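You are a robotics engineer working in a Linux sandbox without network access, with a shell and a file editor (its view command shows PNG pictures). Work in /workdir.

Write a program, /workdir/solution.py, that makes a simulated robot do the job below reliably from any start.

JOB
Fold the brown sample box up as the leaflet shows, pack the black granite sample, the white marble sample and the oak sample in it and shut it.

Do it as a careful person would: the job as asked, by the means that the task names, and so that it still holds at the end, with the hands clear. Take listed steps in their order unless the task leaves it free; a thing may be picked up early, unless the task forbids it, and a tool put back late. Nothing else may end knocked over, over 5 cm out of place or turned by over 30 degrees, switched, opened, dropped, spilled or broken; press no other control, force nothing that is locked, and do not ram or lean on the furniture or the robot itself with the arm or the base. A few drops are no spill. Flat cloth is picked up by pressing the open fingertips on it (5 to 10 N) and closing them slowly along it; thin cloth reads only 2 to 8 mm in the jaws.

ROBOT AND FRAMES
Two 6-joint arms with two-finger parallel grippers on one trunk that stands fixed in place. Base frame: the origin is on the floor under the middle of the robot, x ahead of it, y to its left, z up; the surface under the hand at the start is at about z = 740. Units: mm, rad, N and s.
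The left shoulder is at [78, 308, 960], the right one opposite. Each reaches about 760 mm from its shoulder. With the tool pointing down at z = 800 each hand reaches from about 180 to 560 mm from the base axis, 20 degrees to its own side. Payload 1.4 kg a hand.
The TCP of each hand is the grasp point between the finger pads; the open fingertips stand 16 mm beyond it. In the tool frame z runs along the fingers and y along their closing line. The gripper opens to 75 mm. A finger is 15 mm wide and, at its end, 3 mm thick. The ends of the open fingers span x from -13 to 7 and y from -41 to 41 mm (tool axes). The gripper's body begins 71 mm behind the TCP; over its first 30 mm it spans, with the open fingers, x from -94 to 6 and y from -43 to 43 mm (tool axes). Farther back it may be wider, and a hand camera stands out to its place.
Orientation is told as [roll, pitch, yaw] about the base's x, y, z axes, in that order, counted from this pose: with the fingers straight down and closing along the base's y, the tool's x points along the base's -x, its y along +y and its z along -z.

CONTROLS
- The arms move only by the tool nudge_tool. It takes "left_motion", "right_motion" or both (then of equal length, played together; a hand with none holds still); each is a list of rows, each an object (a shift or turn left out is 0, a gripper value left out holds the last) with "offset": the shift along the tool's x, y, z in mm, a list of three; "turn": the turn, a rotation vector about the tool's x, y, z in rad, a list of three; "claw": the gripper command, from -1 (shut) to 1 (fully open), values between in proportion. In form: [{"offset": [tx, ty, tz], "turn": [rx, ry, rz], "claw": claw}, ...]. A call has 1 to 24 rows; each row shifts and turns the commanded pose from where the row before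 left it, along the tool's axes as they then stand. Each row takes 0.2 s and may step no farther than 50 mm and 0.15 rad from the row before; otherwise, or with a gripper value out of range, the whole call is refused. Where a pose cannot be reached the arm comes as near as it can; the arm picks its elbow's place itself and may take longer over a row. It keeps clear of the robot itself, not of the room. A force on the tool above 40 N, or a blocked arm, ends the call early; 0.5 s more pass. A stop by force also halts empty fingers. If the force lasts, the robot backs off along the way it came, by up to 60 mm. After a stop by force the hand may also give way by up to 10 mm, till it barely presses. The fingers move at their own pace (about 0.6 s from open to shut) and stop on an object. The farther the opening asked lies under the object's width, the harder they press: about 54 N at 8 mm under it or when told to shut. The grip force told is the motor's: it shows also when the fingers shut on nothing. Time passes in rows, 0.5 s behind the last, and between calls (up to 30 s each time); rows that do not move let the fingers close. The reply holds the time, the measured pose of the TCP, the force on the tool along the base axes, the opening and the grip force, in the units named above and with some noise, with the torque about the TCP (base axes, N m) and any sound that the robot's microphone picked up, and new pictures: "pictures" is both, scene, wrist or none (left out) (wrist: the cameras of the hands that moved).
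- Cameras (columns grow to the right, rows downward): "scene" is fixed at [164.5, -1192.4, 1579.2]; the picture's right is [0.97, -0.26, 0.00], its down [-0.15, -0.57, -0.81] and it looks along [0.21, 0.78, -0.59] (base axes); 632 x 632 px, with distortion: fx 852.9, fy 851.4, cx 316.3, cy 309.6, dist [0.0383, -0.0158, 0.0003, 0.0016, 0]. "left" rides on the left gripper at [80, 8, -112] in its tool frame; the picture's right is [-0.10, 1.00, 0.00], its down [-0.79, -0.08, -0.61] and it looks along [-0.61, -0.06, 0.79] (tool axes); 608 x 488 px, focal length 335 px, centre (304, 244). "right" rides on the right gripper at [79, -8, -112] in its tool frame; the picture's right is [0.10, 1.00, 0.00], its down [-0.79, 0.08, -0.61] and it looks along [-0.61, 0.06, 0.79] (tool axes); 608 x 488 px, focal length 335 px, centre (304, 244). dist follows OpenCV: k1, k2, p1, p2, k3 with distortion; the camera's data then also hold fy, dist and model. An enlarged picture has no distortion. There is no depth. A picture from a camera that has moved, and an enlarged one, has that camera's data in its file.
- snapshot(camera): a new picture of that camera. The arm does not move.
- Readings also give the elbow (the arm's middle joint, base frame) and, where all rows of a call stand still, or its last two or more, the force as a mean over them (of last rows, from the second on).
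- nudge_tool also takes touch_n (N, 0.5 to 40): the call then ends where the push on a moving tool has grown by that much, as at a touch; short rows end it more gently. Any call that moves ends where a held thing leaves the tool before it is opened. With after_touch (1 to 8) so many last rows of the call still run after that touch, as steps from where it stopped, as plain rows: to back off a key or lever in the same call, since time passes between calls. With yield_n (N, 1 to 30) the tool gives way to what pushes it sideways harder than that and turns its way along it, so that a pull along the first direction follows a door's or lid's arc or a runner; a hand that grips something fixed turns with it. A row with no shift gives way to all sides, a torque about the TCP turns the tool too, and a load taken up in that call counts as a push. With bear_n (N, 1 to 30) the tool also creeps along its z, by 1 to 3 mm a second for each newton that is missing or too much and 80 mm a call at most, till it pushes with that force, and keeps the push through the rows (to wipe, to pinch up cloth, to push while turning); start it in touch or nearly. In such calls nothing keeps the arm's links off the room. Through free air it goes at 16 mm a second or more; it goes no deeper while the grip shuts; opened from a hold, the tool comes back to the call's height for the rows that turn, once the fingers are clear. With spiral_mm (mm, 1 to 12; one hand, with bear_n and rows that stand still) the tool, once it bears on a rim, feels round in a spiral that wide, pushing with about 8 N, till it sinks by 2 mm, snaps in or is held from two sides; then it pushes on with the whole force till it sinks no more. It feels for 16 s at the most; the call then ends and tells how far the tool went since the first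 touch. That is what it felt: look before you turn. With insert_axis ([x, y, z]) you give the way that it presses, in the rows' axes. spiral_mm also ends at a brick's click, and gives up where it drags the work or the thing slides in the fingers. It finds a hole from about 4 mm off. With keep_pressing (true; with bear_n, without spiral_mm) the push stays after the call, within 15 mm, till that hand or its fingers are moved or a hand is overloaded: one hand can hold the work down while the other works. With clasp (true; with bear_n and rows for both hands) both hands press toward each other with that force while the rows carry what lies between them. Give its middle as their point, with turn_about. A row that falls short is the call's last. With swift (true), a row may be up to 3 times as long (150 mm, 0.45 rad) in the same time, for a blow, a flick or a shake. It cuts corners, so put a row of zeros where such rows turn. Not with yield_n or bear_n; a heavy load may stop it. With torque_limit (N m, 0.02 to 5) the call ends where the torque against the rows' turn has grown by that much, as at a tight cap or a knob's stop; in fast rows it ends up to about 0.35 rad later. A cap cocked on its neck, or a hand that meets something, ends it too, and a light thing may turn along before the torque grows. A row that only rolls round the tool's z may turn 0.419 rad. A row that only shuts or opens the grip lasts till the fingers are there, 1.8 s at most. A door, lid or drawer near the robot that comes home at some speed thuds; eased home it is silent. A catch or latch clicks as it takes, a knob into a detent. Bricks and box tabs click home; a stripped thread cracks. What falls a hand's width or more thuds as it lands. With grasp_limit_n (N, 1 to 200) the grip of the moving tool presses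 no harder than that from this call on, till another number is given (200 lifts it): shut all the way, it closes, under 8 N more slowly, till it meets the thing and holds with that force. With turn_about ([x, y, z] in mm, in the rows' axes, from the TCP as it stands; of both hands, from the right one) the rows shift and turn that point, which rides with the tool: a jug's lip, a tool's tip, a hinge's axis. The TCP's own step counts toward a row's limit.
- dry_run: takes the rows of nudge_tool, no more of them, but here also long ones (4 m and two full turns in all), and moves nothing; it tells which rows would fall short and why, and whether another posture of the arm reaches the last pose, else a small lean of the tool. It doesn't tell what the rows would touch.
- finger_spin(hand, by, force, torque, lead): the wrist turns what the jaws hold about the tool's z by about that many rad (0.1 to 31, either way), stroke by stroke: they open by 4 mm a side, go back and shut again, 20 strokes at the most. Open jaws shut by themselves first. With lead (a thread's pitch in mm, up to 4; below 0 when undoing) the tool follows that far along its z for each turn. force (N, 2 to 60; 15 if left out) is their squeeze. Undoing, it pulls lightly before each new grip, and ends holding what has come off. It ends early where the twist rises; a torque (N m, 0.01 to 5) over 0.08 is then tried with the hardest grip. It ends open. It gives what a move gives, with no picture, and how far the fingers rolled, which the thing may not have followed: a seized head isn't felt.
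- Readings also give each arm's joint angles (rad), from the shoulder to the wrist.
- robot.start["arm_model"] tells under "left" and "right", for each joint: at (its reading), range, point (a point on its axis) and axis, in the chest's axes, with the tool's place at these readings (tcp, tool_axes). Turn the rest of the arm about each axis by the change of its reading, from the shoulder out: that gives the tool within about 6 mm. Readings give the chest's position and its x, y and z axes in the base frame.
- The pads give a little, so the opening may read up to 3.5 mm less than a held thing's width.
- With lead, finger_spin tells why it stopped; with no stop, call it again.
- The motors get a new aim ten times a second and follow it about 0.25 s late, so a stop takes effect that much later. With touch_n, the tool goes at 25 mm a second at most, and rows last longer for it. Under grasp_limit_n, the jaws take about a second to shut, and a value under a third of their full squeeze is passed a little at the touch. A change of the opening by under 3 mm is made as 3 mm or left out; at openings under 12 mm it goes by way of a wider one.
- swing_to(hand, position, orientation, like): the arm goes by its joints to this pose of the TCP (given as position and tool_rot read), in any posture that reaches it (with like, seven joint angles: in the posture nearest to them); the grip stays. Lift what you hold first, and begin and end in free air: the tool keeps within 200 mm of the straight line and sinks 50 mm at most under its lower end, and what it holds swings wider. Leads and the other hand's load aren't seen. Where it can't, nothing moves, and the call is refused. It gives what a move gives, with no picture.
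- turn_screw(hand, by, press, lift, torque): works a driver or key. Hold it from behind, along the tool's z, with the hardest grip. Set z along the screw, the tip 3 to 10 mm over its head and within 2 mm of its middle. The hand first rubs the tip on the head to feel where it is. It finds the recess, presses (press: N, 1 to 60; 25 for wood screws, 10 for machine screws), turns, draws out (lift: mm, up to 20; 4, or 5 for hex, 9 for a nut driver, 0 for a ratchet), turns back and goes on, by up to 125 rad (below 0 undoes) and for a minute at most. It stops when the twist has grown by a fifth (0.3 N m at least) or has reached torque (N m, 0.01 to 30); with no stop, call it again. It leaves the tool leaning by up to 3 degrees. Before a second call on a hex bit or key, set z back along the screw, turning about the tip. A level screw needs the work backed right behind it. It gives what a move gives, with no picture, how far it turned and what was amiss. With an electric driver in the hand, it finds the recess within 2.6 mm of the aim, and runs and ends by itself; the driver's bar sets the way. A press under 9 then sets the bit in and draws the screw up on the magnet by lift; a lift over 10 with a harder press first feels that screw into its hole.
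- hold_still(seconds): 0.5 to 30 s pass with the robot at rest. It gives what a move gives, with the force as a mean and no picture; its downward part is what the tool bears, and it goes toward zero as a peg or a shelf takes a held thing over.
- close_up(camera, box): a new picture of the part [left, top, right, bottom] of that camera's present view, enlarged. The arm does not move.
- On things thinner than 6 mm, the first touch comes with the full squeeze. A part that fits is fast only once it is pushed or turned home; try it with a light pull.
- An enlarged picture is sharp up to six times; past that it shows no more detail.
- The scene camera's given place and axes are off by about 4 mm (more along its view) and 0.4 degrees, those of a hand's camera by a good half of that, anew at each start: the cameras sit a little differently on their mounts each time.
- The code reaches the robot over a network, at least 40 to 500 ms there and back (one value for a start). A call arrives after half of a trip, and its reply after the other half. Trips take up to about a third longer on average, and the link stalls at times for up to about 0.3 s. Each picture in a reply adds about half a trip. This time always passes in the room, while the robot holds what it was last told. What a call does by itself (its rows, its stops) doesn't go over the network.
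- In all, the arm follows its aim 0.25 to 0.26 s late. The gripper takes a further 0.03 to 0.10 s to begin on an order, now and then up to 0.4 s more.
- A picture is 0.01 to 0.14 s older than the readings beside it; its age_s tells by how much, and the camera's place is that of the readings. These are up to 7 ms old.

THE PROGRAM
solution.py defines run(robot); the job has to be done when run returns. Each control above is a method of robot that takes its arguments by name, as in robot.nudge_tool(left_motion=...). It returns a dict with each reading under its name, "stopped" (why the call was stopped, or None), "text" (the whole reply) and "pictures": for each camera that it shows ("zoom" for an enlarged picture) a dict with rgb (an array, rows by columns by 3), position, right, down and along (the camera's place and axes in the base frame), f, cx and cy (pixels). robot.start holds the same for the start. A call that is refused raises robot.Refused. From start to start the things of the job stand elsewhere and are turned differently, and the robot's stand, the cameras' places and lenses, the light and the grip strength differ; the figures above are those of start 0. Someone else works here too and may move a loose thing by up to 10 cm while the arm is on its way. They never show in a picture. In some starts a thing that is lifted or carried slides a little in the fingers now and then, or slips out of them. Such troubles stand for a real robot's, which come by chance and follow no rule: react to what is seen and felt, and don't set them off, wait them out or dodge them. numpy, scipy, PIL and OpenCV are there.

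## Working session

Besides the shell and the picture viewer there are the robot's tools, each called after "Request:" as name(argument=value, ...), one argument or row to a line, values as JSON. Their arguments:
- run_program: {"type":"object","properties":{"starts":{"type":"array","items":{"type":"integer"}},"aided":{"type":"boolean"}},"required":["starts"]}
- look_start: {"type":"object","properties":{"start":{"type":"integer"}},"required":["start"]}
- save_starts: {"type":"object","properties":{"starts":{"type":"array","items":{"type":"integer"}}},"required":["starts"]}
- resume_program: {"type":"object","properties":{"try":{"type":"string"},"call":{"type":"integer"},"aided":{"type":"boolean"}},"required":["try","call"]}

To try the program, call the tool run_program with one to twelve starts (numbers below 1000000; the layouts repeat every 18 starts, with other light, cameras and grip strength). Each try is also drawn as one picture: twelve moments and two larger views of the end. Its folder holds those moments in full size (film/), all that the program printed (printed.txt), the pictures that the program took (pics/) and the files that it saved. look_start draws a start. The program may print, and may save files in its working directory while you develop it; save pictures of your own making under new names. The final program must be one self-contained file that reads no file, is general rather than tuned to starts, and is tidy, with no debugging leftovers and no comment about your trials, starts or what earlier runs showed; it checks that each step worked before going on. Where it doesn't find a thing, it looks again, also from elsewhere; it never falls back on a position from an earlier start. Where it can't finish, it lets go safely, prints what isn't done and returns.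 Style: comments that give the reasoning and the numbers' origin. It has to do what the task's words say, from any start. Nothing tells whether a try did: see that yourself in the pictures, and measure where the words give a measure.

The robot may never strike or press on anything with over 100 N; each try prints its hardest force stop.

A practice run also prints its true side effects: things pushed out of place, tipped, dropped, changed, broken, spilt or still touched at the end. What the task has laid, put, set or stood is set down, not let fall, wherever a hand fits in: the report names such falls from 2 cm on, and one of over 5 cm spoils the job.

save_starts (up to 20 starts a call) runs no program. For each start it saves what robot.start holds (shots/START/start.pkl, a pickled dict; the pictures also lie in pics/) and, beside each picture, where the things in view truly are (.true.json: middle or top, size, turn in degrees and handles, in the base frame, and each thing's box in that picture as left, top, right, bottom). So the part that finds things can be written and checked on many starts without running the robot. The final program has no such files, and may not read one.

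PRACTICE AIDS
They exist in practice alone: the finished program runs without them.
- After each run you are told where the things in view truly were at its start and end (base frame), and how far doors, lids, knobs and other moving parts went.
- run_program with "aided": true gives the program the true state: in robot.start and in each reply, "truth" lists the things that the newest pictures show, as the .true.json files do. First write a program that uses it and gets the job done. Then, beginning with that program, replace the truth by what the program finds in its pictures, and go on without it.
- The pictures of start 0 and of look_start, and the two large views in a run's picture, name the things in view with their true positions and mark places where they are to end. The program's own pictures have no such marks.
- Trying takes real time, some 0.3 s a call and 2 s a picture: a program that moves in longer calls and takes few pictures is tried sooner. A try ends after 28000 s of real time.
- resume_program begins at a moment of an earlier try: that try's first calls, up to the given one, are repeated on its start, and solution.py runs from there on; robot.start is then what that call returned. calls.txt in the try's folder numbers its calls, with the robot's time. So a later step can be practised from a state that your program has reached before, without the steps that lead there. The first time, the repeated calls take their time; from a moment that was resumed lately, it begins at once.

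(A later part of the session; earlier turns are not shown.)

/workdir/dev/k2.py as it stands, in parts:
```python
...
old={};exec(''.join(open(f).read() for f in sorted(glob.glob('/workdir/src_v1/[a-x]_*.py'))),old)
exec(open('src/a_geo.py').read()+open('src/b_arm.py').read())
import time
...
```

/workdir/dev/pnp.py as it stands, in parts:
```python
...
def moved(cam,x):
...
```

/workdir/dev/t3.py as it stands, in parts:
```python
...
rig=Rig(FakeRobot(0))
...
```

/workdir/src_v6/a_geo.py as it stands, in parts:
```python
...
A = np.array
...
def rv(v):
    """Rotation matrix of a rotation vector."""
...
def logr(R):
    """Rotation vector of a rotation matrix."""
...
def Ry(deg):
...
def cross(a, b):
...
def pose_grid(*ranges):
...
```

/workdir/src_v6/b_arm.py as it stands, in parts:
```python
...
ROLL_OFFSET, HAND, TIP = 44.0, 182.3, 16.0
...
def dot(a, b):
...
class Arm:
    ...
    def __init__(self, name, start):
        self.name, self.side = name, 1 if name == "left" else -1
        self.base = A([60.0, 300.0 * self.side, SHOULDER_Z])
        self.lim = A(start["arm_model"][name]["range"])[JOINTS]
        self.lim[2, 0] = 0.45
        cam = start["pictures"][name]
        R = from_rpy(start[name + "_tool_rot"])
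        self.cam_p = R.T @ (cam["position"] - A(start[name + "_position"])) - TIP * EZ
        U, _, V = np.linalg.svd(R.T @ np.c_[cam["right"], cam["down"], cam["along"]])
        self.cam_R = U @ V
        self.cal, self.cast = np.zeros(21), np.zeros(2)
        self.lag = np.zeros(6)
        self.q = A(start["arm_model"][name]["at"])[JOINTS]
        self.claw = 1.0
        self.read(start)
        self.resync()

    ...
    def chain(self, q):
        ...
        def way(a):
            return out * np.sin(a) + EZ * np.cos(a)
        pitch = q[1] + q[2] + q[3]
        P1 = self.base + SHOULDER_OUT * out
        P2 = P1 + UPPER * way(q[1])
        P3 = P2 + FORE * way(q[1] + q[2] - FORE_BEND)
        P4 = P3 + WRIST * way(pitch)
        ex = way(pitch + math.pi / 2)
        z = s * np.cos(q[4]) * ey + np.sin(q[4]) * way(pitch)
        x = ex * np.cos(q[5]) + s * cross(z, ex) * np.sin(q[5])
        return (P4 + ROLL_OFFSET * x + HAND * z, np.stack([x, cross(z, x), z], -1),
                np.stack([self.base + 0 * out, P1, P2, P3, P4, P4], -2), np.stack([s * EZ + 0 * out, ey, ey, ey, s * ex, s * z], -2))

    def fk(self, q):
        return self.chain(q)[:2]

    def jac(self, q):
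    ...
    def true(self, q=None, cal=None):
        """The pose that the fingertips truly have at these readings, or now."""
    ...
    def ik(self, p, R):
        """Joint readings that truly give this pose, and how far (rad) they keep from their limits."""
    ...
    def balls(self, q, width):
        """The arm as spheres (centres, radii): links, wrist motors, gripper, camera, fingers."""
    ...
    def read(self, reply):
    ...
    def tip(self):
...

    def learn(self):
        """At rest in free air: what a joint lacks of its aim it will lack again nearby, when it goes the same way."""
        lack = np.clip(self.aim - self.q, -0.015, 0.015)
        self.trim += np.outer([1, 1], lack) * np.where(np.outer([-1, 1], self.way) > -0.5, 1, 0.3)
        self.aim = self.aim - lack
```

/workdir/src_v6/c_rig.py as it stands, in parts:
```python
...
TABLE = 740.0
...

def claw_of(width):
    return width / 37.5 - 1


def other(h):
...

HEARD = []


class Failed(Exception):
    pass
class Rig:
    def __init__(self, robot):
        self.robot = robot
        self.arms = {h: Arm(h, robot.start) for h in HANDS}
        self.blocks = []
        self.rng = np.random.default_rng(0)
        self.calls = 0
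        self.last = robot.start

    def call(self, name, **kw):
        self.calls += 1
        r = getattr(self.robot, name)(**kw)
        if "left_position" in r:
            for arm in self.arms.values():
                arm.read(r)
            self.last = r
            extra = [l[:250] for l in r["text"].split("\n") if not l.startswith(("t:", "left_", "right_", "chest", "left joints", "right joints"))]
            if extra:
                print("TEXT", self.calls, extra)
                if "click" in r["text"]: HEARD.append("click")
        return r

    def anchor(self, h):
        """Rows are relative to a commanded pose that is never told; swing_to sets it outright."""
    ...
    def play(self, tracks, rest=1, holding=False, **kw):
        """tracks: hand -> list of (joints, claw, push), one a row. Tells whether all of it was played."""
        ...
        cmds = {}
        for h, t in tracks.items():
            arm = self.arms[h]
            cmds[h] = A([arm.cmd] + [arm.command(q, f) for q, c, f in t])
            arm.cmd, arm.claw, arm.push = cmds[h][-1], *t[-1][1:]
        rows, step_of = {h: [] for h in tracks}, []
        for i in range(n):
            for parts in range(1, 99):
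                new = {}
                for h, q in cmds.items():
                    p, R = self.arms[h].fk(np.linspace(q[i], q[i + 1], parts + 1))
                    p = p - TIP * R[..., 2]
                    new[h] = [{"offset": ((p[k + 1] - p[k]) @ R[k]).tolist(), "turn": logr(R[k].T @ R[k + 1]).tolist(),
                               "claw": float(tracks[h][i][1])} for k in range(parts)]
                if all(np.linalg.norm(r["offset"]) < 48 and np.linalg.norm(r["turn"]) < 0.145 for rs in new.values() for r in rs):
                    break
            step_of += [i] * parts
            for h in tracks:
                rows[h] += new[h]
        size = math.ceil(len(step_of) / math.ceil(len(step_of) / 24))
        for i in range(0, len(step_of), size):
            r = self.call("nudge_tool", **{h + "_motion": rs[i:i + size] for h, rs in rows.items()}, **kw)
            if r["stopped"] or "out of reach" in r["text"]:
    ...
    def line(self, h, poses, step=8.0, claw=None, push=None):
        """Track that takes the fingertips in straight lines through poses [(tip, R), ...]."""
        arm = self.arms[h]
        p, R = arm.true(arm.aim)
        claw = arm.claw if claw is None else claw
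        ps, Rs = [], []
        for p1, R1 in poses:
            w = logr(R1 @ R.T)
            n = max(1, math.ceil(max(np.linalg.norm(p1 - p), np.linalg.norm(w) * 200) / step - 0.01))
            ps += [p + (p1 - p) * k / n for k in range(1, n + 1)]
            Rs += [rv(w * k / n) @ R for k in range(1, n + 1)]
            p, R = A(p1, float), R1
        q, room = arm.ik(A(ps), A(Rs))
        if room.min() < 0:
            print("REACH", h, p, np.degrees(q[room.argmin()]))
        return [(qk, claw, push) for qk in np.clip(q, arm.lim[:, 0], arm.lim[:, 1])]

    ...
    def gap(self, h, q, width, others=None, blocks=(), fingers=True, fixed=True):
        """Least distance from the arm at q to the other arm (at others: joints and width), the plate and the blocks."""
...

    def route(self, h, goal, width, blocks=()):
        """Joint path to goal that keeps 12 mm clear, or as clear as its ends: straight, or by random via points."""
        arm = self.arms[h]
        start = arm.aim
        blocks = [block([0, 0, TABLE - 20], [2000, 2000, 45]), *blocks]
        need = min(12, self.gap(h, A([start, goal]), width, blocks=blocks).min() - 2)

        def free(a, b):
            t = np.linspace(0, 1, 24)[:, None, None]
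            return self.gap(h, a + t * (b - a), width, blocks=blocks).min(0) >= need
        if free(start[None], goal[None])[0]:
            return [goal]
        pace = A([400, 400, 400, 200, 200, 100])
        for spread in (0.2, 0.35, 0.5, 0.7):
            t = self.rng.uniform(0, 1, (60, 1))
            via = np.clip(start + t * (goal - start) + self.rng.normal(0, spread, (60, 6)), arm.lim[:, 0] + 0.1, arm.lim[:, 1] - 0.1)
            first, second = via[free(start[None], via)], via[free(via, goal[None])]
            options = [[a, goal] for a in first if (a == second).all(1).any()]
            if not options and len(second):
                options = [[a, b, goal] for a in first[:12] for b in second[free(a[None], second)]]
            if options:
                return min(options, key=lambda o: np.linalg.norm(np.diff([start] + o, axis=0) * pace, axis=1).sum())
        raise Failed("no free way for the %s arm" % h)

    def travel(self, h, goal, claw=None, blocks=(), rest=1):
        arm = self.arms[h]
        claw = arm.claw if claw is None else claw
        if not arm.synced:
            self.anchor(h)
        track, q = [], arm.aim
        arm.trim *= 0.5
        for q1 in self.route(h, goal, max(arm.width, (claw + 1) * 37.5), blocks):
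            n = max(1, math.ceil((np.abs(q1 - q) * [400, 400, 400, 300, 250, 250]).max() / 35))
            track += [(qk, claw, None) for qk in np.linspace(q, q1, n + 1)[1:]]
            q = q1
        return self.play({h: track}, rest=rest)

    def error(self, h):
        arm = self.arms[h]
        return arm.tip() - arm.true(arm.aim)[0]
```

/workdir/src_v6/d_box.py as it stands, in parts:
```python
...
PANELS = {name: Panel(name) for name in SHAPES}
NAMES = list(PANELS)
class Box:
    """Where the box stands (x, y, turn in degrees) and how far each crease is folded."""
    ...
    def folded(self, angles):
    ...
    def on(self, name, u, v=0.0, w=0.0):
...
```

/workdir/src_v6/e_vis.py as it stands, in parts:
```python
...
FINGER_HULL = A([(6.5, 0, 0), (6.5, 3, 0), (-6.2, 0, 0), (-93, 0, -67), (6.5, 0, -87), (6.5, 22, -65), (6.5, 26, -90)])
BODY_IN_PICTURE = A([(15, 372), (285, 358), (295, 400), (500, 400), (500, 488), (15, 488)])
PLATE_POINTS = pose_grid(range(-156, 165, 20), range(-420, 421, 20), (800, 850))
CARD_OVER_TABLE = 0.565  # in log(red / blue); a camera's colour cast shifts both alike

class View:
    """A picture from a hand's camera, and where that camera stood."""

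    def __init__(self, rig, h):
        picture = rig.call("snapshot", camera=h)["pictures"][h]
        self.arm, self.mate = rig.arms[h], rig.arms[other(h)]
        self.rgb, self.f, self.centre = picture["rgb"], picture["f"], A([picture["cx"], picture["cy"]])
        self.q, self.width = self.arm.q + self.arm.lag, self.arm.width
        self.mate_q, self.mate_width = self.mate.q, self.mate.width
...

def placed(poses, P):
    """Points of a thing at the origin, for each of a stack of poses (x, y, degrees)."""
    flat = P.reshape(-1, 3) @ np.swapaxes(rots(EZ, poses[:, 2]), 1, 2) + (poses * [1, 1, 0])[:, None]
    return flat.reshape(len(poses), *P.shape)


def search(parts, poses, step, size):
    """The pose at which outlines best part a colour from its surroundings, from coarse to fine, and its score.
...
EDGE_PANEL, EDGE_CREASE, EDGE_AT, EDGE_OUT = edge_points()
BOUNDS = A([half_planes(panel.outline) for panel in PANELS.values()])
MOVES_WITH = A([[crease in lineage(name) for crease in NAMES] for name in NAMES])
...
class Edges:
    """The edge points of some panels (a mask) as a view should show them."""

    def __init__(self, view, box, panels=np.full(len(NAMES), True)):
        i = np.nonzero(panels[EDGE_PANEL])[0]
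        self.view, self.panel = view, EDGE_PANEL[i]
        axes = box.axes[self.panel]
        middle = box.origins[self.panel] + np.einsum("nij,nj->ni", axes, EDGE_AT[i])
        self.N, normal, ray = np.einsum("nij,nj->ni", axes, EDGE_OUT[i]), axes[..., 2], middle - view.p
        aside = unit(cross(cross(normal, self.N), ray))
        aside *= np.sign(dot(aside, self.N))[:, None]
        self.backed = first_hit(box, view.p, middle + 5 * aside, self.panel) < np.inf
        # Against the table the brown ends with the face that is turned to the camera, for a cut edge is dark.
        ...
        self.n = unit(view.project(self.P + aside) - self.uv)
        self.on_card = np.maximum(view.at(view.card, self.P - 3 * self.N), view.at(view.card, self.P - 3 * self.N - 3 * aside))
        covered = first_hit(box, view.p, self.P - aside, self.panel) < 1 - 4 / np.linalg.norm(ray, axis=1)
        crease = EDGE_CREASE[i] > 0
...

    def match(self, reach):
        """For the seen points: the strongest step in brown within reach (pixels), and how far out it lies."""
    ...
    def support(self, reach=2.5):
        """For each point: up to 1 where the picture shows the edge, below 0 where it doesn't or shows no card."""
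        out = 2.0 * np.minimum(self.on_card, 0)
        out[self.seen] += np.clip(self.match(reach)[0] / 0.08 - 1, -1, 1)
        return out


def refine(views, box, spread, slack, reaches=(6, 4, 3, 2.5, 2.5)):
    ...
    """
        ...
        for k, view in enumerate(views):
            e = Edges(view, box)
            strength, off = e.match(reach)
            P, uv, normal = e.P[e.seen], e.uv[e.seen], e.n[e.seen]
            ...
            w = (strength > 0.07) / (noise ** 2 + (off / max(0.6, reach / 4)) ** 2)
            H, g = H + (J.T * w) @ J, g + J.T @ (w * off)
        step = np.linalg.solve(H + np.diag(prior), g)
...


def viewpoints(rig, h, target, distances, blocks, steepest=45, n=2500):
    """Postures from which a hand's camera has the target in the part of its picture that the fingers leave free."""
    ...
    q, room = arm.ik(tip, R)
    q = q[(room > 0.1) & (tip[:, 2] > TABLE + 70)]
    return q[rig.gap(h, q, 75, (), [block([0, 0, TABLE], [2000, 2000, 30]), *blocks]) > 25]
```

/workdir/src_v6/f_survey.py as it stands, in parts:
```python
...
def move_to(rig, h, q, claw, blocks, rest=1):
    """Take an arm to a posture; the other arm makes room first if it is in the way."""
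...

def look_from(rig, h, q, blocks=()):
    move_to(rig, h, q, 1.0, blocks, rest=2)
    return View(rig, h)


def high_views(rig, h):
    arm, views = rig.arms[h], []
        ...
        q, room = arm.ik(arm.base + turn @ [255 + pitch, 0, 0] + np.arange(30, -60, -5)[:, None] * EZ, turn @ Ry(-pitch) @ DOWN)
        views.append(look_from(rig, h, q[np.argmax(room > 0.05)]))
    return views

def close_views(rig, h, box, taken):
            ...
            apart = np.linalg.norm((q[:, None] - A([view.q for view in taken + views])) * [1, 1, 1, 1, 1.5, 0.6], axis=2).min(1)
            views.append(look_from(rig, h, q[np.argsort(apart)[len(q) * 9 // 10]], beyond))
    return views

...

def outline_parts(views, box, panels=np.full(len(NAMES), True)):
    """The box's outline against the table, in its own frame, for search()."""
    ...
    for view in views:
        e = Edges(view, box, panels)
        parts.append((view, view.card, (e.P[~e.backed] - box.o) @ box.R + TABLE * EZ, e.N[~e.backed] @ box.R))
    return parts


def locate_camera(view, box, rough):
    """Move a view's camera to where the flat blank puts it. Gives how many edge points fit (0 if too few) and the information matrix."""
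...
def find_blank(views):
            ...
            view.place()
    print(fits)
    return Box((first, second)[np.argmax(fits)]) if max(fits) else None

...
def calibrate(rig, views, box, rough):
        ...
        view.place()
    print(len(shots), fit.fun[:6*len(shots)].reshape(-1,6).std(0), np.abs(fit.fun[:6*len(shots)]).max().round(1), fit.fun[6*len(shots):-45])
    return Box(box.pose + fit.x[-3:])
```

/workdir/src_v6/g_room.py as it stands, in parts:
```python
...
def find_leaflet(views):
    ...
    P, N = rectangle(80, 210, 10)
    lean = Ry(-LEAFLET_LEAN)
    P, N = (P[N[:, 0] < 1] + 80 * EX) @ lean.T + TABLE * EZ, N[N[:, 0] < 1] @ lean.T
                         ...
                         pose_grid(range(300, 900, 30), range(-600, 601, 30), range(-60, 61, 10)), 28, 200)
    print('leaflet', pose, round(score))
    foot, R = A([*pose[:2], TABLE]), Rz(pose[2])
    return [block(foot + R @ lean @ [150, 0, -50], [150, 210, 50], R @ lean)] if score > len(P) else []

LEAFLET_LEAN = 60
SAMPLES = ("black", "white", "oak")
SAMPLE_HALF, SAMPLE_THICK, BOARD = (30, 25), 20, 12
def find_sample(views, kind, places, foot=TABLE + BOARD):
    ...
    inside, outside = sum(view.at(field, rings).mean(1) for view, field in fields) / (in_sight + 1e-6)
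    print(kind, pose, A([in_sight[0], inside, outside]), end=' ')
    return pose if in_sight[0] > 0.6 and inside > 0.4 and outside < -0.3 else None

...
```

View /workdir/runs/061_start16/n.png

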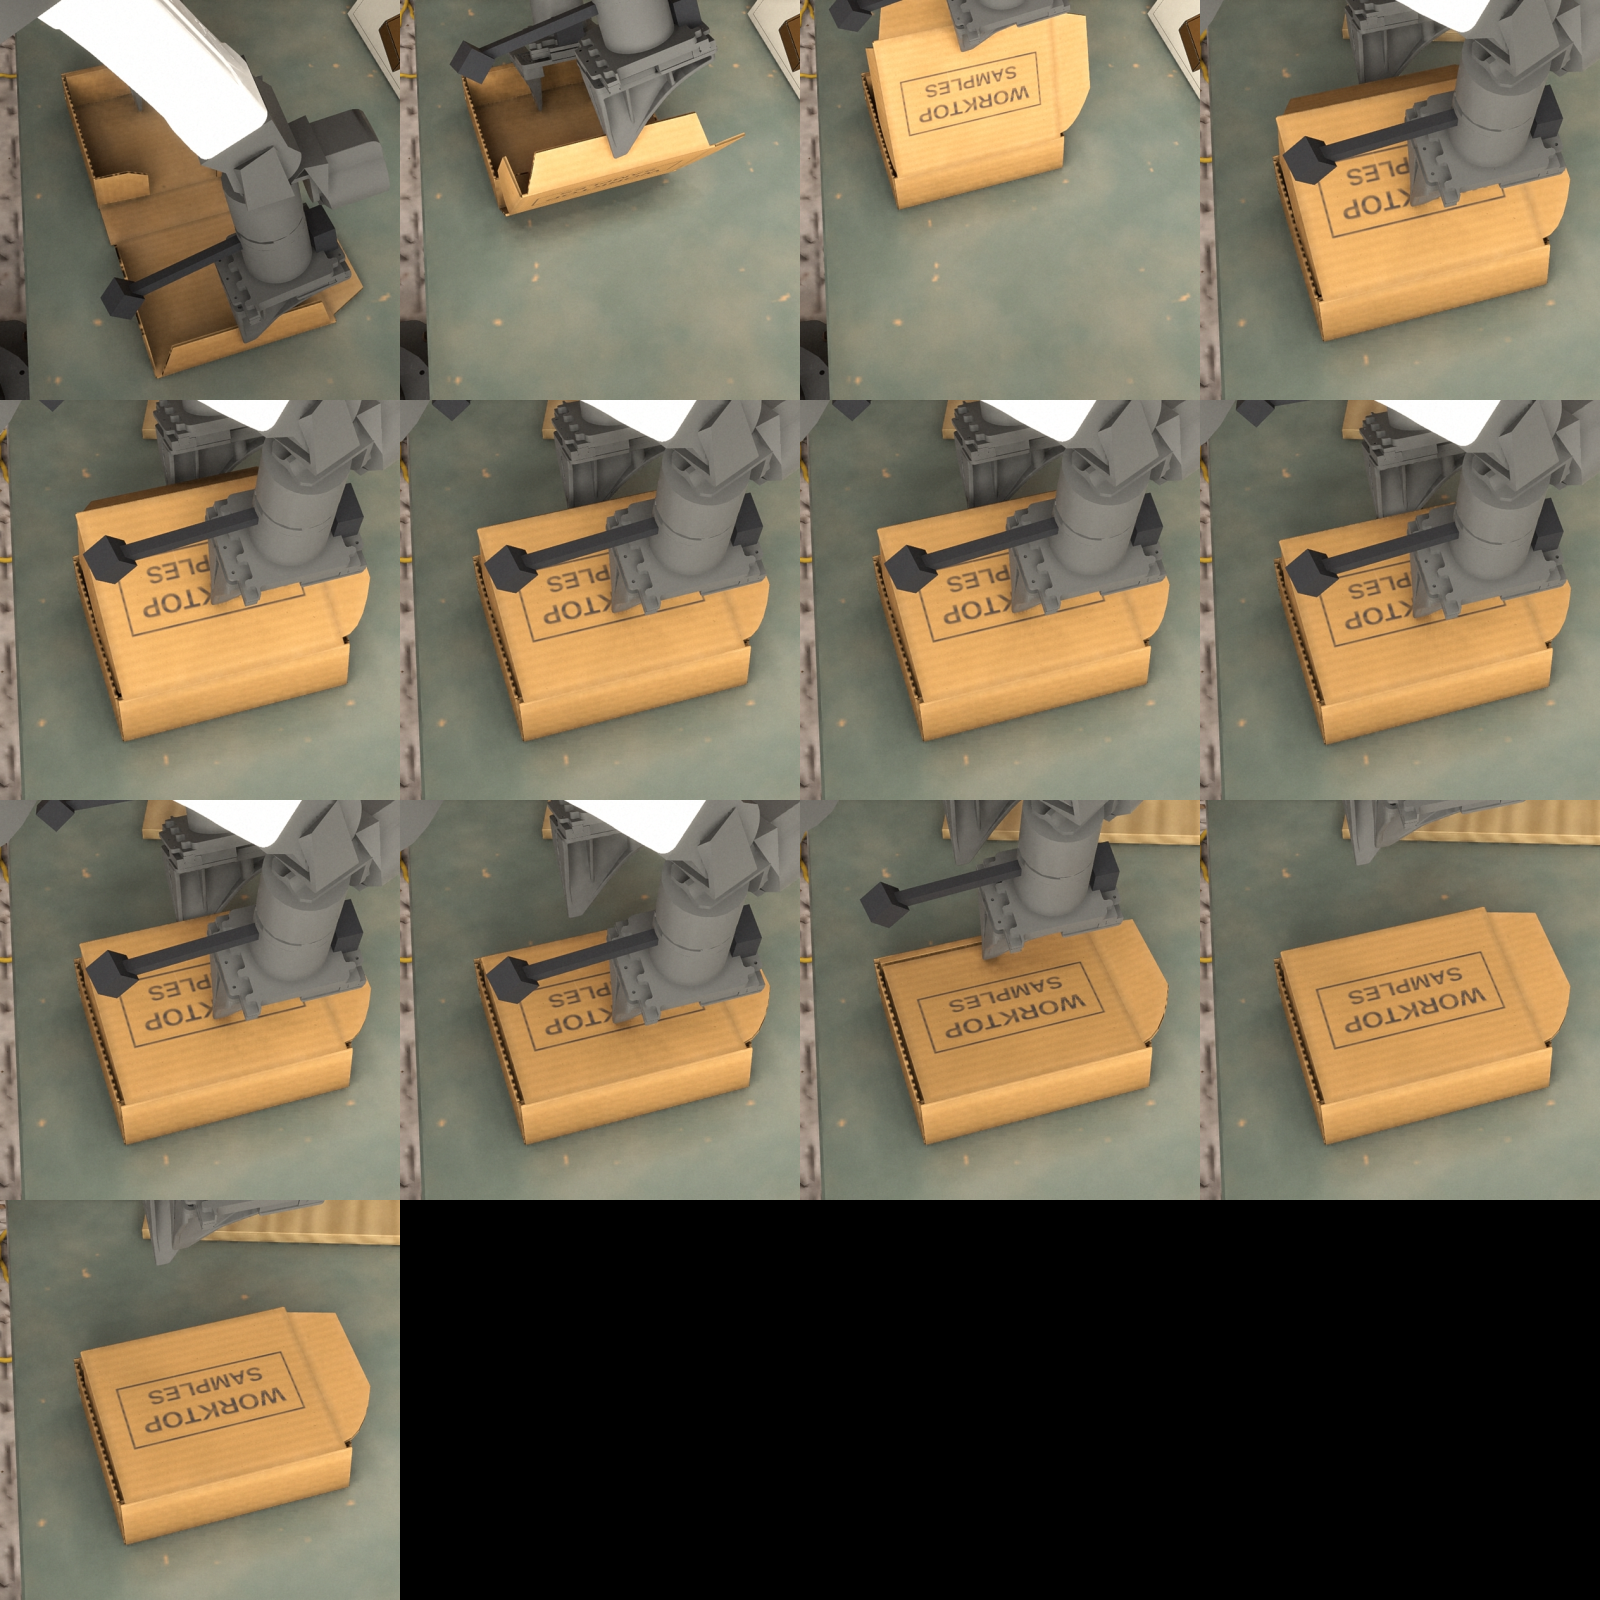

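```bash
cd /workdir && python3 - <<'E'
import re
def sub(f,a,b,n=1):
    s=open(f).read(); assert a in s,(f,a[:50]); open(f,'w').write(s.replace(a,b,n))
f='src/c_rig.py'
sub(f,'HEARD = []\n\n\n','')
sub(f,'''        self.calls = 0
        self.last = robot.start

    def call(self, name, **kw):
        self.calls += 1
        r = getattr(self.robot, name)(**kw)
        if "left_position" in r:
            for arm in self.arms.values():
                arm.read(r)
            self.last = r
            extra = [l[:250] for l in r["text"].split("\\n") if not l.startswith(("t:", "left_", "right_", "chest", "left joints", "right joints"))]
            if extra:
                print("TEXT", self.calls, extra)
                if "click" in r["text"]: HEARD.append("click")
        return r
''','''        self.box = self.firm = self.clear = None
        self.samples, self.packed = {}, {}
        self.clicked = False

    def call(self, name, **kw):
        r = getattr(self.robot, name)(**kw)
        if "left_position" in r:
            for arm in self.arms.values():
                arm.read(r)
            self.clicked |= "click" in r["text"]
        return r
''')
sub(f,'''                new = {}
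                for h, q in cmds.items():
                    p, R = self.arms[h].fk(np.linspace(q[i], q[i + 1], parts + 1))
                    p = p - TIP * R[..., 2]
                    new[h] = [{"offset": ((p[k + 1] - p[k]) @ R[k]).tolist(), "turn": logr(R[k].T @ R[k + 1]).tolist(),
                               "claw": float(tracks[h][i][1])} for k in range(parts)]
''','''                new = {h: self.arms[h].rows(np.linspace(q[i], q[i + 1], parts + 1), tracks[h][i][1]) for h, q in cmds.items()}
''')
sub(f,'''        if room.min() < 0:
            print("REACH", h, p, np.degrees(q[room.argmin()]))
''','')
sub(f,'q, room = arm.ik(A(ps), A(Rs))','q = arm.ik(A(ps), A(Rs))[0]')
sub(f,'def route(self, h, goal, width, blocks=()):\n        """Joint path to goal that keeps','def routes(self, h, goal, width, blocks=()):\n        """Joint paths to goal that keep')
sub(f,'            return [goal]\n','            yield [goal]\n')
sub(f,'''            if options:
                return min(options, key=lambda o: np.linalg.norm(np.diff([start] + o, axis=0) * pace, axis=1).sum())
        raise Failed("no free way for the %s arm" % h)
''','''            yield from sorted(options, key=lambda o: np.linalg.norm(np.diff([start] + o, axis=0) * PACE, axis=1).sum())[:3]
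''')
sub(f,'        pace = A([400, 400, 400, 200, 200, 100])\n','')
sub(f,'''        track, q = [], arm.aim
        arm.trim *= 0.5
        for q1 in self.route(h, goal, max(arm.width, (claw + 1) * 37.5), blocks):
            n = max(1, math.ceil((np.abs(q1 - q) * [400, 400, 400, 300, 250, 250]).max() / 35))
            track += [(qk, claw, None) for qk in np.linspace(q, q1, n + 1)[1:]]
            q = q1
        return self.play({h: track}, rest=rest)
''','''        arm.trim *= 0.5
        for route in self.routes(h, goal, max(arm.width, (claw + 1) * 37.5), blocks):
            path = [arm.aim]
            for q in route:
                path += list(np.linspace(path[-1], q, 2 + int((np.abs(q - path[-1]) * PACE).max() / 35))[1:])
            few = A([arm.cmd] + path[:0:-math.ceil(len(path) / 24)][::-1])
            if "fall short" not in self.call("dry_run", **{h + "_motion": arm.rows(few, claw)})["text"]:
                return self.play({h: [(q, claw, None) for q in path[1:]]}, rest=rest)
        raise Failed("no free way for the %s arm" % h)
''')
sub(f,'def claw_of','PACE = A([400, 400, 400, 300, 250, 250])\n\n\ndef claw_of')
f='src/b_arm.py'
sub(f,'''    def learn(self):''','''    def rows(self, q, claw):
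        """The rows of nudge_tool that lead from each of these joint commands to the next."""
        p, R = self.fk(q)
        p = p - TIP * R[..., 2]
        return [{"offset": ((p[k + 1] - p[k]) @ R[k]).tolist(), "turn": logr(R[k].T @ R[k + 1]).tolist(), "claw": float(claw)}
                for k in range(len(q) - 1)]

    def learn(self):''')
sub(f,'        self.cam_R = U @ V\n','        self.cam_R, self.f, self.centre = U @ V, cam["f"], A([cam["cx"], cam["cy"]])\n        self.shape = cam["rgb"].shape[:2]\n')

f='src/e_vis.py'
s=open(f).read()
a,b=s.index('class View:'),s.index('def placed(')
s=s[:a]+'''class Camera:
    """A hand's camera at a posture of its arm."""

    def __init__(self, rig, h, q):
        self.arm, self.mate = rig.arms[h], rig.arms[other(h)]
        self.q, self.width, self.mate_q, self.mate_width = q, self.arm.width, self.mate.q, self.mate.width
        self.f, self.centre = self.arm.f, self.arm.centre
        self.place()

    def place(self):
        """Place the camera by the arm's calibration as it now is, and mark what the robot itself hides."""
        self.tip, R = self.arm.true(self.q)
        self.p, self.R = self.arm.camera(self.tip, R)
        self.home = self.p, self.R
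        hidden = np.zeros(self.arm.shape, np.uint8)
        cv2.fillPoly(hidden, [BODY_IN_PICTURE if self.arm.side < 0 else BODY_IN_PICTURE * [-1, 1] + [608, 0]], 1)
        for side in (1, -1):
            corners = self.project(self.tip + ((FINGER_HULL + [0, self.width / 2, 0]) * [1, side, 1]) @ R.T)
            cv2.fillConvexPoly(hidden, cv2.convexHull(corners.astype(np.int32)), 1)
        for centre, radius in zip(*self.mate.balls(self.mate_q, self.mate_width)):
            depth = (centre - self.p) @ self.R[:, 2]
            if depth > 30:
                cv2.circle(hidden, self.project(centre).astype(int), int((radius + 5) * self.f / depth), 1, -1)
        ahead = PLATE_POINTS[(PLATE_POINTS - self.p) @ self.R[:, 2] > 10]
        if len(ahead):
            cv2.fillConvexPoly(hidden, cv2.convexHull(self.project(ahead).astype(np.int32)), 1)
        self.open = 1 - cv2.dilate(hidden, np.ones((13, 13), np.uint8))

    def project(self, P):
        d = (P - self.p) @ self.R
        return self.centre + self.f * d[..., :2] / np.maximum(d[..., 2:], 5)

    def at(self, field, P):
        """A field's pixels at points of the room; 0 outside the picture."""
        u, v = np.moveaxis(np.clip(self.project(P), -1, 2000).astype(int), -1, 0)
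        inside = (u > 0) & (v > 0) & (u < field.shape[1]) & (v < field.shape[0])
        return field[v * inside, u * inside] * inside.reshape(inside.shape + (1,) * (field.ndim - 2))

    def move(self, shift, turn):
        self.p, self.R = self.tip + shift + rv(turn) @ (self.p - self.tip), rv(turn) @ self.R


class View(Camera):
    """A picture from a hand's camera, taken now."""

    def __init__(self, rig, h):
        self.rgb = rig.call("snapshot", camera=h)["pictures"][h]["rgb"]
        super().__init__(rig, h, rig.arms[h].q + rig.arms[h].lag)

    def place(self):
        super().place()
        colour = cv2.GaussianBlur(self.rgb.astype(np.float32), (0, 0), 0.7) + 8
        red, green, blue = np.moveaxis(colour, -1, 0)
        # In strong light the red channel is full before the others; card and table both have green^2 = 1.12 red blue.
        red = np.where(red > 256, np.maximum(red, green * green / blue / 1.12), red)
        self.light = green
        self.warmth = np.log(red / blue) - self.arm.cast[0]
        self.green = cv2.GaussianBlur(np.log(green * green / red / blue), (0, 0), 2) - self.arm.cast[1]
        self.brown = red - blue * math.exp(self.arm.cast[0])
        self.card = np.clip((self.warmth - CARD_OVER_TABLE / 2) / 0.12, -1, 1) * self.open
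        self.table = (np.abs(self.warmth) < 0.25) & (self.green > -0.045) & (self.open > 0)


'''+s[b:]
open(f,'w').write(s)
sub(f,'''        self.on_card = np.maximum(view.at(view.card, self.P - 3 * self.N), view.at(view.card, self.P - 3 * self.N - 3 * aside))
''','''        self.within = A([self.P - 3 * self.N, self.P - 3 * self.N - 3 * aside])
''')
sub(f,'out = 2.0 * np.minimum(self.on_card, 0)','out = 2.0 * np.minimum(self.view.at(self.view.card, self.within).max(0), 0)')
sub(f,'self.view, self.panel = view, EDGE_PANEL[i]','self.view, self.box, self.panel = view, box, EDGE_PANEL[i]')
sub(f,'def __init__(self, view, box, panels=np.full(len(NAMES), True)):','def __init__(self, view, box, panels=ALL):')
sub(f,'BOUNDS = A(','ALL = np.full(len(NAMES), True)\nBOUNDS = A(')
sub(f,'''        return out


def refine(views, box, spread, slack, reaches=(6, 4, 3, 2.5, 2.5)):''','''        return out

    def slopes(self):
        """How the seen points move outward in the picture with the box's pose and creases, and with the camera's place."""
        view, box = self.view, self.box
        P, uv, normal = self.P[self.seen], self.uv[self.seen], self.n[self.seen]
        G = np.c_[normal * view.f, -dot(normal, uv - view.centre)] @ view.R.T / ((P - view.p) @ view.R[:, 2:])
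        creases = dot(cross(P[:, None] - box.origins, G[:, None]), -box.axes[..., 1]) * MOVES_WITH[self.panel[self.seen]]
        return np.c_[G[:, :2], np.radians(np.c_[cross(P - box.o, G)[:, 2], creases])], -np.c_[G, cross(P - view.tip, G)]

    def noise(self):
        return np.where(self.backed[self.seen], 3.0, 1.0)


def refine(views, box, spread, slack, reaches=(6, 4, 3, 2.5, 2.5), panels=ALL):''')
s=open(f).read()
a,b=s.index('            e = Edges(view, box)\n            strength'),s.index('            H, g = H + (J.T * w)')
s=s[:a]+'''            e = Edges(view, box, panels)
            strength, off = e.match(reach)
            J = np.zeros((len(off), len(x)))
            J[:, :n], J[:, n + 6 * k:n + 6 * k + 6] = e.slopes()
            w = (strength > 0.07) / (e.noise() ** 2 + (off / max(0.6, reach / 4)) ** 2)
'''+s[b:]
open(f,'w').write(s)
sub(f,'q = q[(room > 0.1) & (tip[:, 2] > TABLE + 70)]','q = q[(room > 0.1) & (tip[:, 2] > TABLE + 70) & (q[:, 1] > -0.43) & (q[:, 2] < 2.35)]')
f='src/f_survey.py'
sub(f,'def outline_parts(views, box, panels=np.full(len(NAMES), True)):','def outline_parts(views, box, panels=ALL):')
sub(f,'    print(fits)\n','')
sub(f,'''    print(len(shots), fit.fun[:6*len(shots)].reshape(-1,6).std(0), np.abs(fit.fun[:6*len(shots)]).max().round(1), fit.fun[6*len(shots):-45])
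    return Box(box.pose + fit.x[-3:])''','''    fitting = [view for (view, weight), misses in zip(shots, fit.fun[:6 * len(shots)].reshape(-1, 6)) if np.abs(misses).max() < 5]
    return Box(box.pose + fit.x[-3:]), fitting''')
sub(f,'''            views.append(look_from(rig, h, q[np.argsort(apart)[len(q) * 9 // 10]], beyond))
''','''            views += look_from(rig, h, q[np.argsort(-apart)[len(q) // 10:][:3]], beyond)
''')
sub(f,'''def look_from(rig, h, q, blocks=()):
    move_to(rig, h, q, 1.0, blocks, rest=2)
    return View(rig, h)
''','''def look_from(rig, h, postures, blocks=()):
    """A picture (in a list) from the first of these postures to which there is a way."""
    for q in postures:
        try:
            move_to(rig, h, q, 1.0, blocks, rest=2)
        except Failed:
            continue
        return [View(rig, h)]
    return []
''')
sub(f,'views.append(look_from(rig, h, q[np.argmax(room > 0.05)]))','views += look_from(rig, h, [q[np.argmax(room > 0.05)]], blocks)')
sub(f,'def high_views(rig, h):','def high_views(rig, h, blocks=()):')
f='src/g_room.py'
sub(f,"    print('leaflet', pose, round(score))\n",'')
sub(f,"LEAFLET_LEAN = 60\n",'')
sub(f,"Ry(-LEAFLET_LEAN)",'Ry(-64)')
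sub(f,"    print(kind, pose, A([in_sight[0], inside, outside]), end=' ')\n",'')
E
cat > src/h_track.py <<'E'


# ---------------------------------------------------------------- keeping track of the box
SLACK = np.r_[1.5, 1.5, 1.5, np.radians([0.4, 0.4, 0.4])]
OWN_SLACK = np.r_[0.3, 0.3, 1.5, np.radians([0.3, 0.3, 0.1])]


def spread_of(loose, pose=(10, 10, 3)):
    return np.r_[pose, [(loose[name][1] - loose[name][0]) / 4 if name in loose else 1.0 for name in NAMES]]


def agreement(views, box, panels):
    """How well the pictures show these panels' edges, and how much brown the whole box covers (25 pixels count as an edge point)."""
    score = 0
    for view in views:
        shape = np.zeros_like(view.open)
        for origin, axes, panel in zip(box.origins, box.axes, PANELS.values()):
            cv2.fillConvexPoly(shape, view.project(origin + panel.outline @ axes[:, :2].T).astype(np.int32), 1)
        score += Edges(view, box, panels).support().sum() + cv2.mean(view.card, shape)[0] * cv2.countNonZero(shape) / 25
    return score


def outline_share(view, box):
    """The share of the box's outline against the table that a picture shows where it should be."""
    e = Edges(view, box)
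    hits = e.support()[e.seen & ~e.backed] > 0
    return (hits.sum() + 4) / (len(hits) + 5)


def fit_box(views, box, loose, reach):
    """The box as the pictures show it, if it has slid by up to reach and its loose creases {name: (from, to)} have moved."""
    for view in views:
        view.p, view.R = view.home
    known = ~MOVES_WITH[:, [NAMES.index(name) for name in loose if np.ptp(loose[name]) > 30]].any(1)
    step = max(6, reach / 8)
    shifts, turns = np.arange(-reach, reach + 1, step), np.linspace(-1, 1, 2 * int(reach / step) + 1) * reach / 3
    pose = search(outline_parts(views, box, known), box.pose + pose_grid(shifts, shifts, turns), step, 150)[0]
    box = refine(views, Box(pose, box.angles), spread_of({}), [SLACK] * len(views), (6, 4, 3), known)[0]
    for name in [*loose, *(loose if len(loose) > 1 else ())]:
        options = [box.folded({name: angle}) for angle in np.arange(loose[name][0], loose[name][1] + 1, 3.0)]
        box = max(options, key=lambda b: agreement(views, b, MOVES_WITH[:, NAMES.index(name)]))
    return refine(views, box, spread_of(loose), [SLACK] * len(views), (4, 3, 2.5, 2.5))[0]


def information(camera, box):
    """What a picture tells of the box's pose and creases, given that the camera's own place is a little uncertain."""
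    e = Edges(camera, box)
    J, K = (part / (2.5 * e.noise()[:, None]) for part in e.slopes())
    return J.T @ J - J.T @ K @ np.linalg.solve(K.T @ K + np.diag(SLACK ** -2), K.T @ J)


def doubt(H, loose):
    """How many times over the box is less well known than is needed: 1.5 mm, 0.6 degrees, and 1.5 degrees at a crease."""
    sigma = np.sqrt(np.diag(np.linalg.inv(H + np.diag(spread_of(loose) ** -2))))
    return np.log(np.maximum(1, sigma / np.r_[1.5, 1.5, 0.6, [1.5] * len(NAMES)])).sum()


def best_view(rig, box, views, loose):
    """A picture (in a list) from where it adds most to the others, for the least travel."""
    H = sum(information(view, box) for view in views)
    target = np.mean([box.o] + [box.on(name, PANELS[name].length / 2) for name in loose], axis=0)
    blocks = [part for end in (0, 1) for part in box.folded({name: loose[name][end] for name in loose}).blocks()] + box.blocks()
    options = []
    for h, arm in rig.arms.items():
        q = viewpoints(rig, h, target, (230, 400), blocks, 55)
        way = (np.abs(q - arm.aim) * PACE).max(1) + 500 * (rig.gap(h, q, 75, fixed=False) < 20)
        for k in np.argsort(way * rig.rng.uniform(0.3, 1, len(q)))[:25]:
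            camera = Camera(rig, h, q[k])
            alike = any(np.linalg.norm(camera.p - view.p) < 100 for view in views)
            options.append((doubt(H + information(camera, box), loose) + way[k] / 1500 + alike, h, q[k]))
    for cost, h, q in sorted(options, key=lambda option: option[0])[:6]:
        for view in look_from(rig, h, [q], blocks):
            return [view]
    return []


def look(rig, expected, loose, hands=(), reach=24):
    """Find out how the box stands after a move that should have left it as expected."""
    box, views = expected, [View(rig, h) for h in hands]
    for attempt in range(4):
        views += best_view(rig, box, views, loose)
        if len(views) > 1:
            for span in (reach, 120):
                box = fit_box(views, expected, loose, span)
                shares = [outline_share(view, box) for view in views]
                if min(shares) > 0.7:
                    break
            if min(shares) > 0.7 and doubt(sum(information(view, box) for view in views), loose) < 0.7 * len(loose):
                break
    rig.box = box
    return box


def glance(rig, h):
    """A last look from the hand that hovers over its work: it finds the box as that hand's own fingers will meet it."""
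    view = View(rig, h)
    box = refine([view], rig.box, spread_of({}, (2, 2, 0.5)), [OWN_SLACK], (5, 3, 2.5))[0]
    if outline_share(view, box) < 0.6:
        before = rig.box.pose
        if np.linalg.norm((look(rig, rig.box, {}, [h], 120).pose - before) * [1, 1, 3]) > 6:
            raise Failed("the box has been moved")
        return None
    rig.box = Box(box.pose, rig.box.angles)
    return rig.box
E
```

```text
(no output)
```

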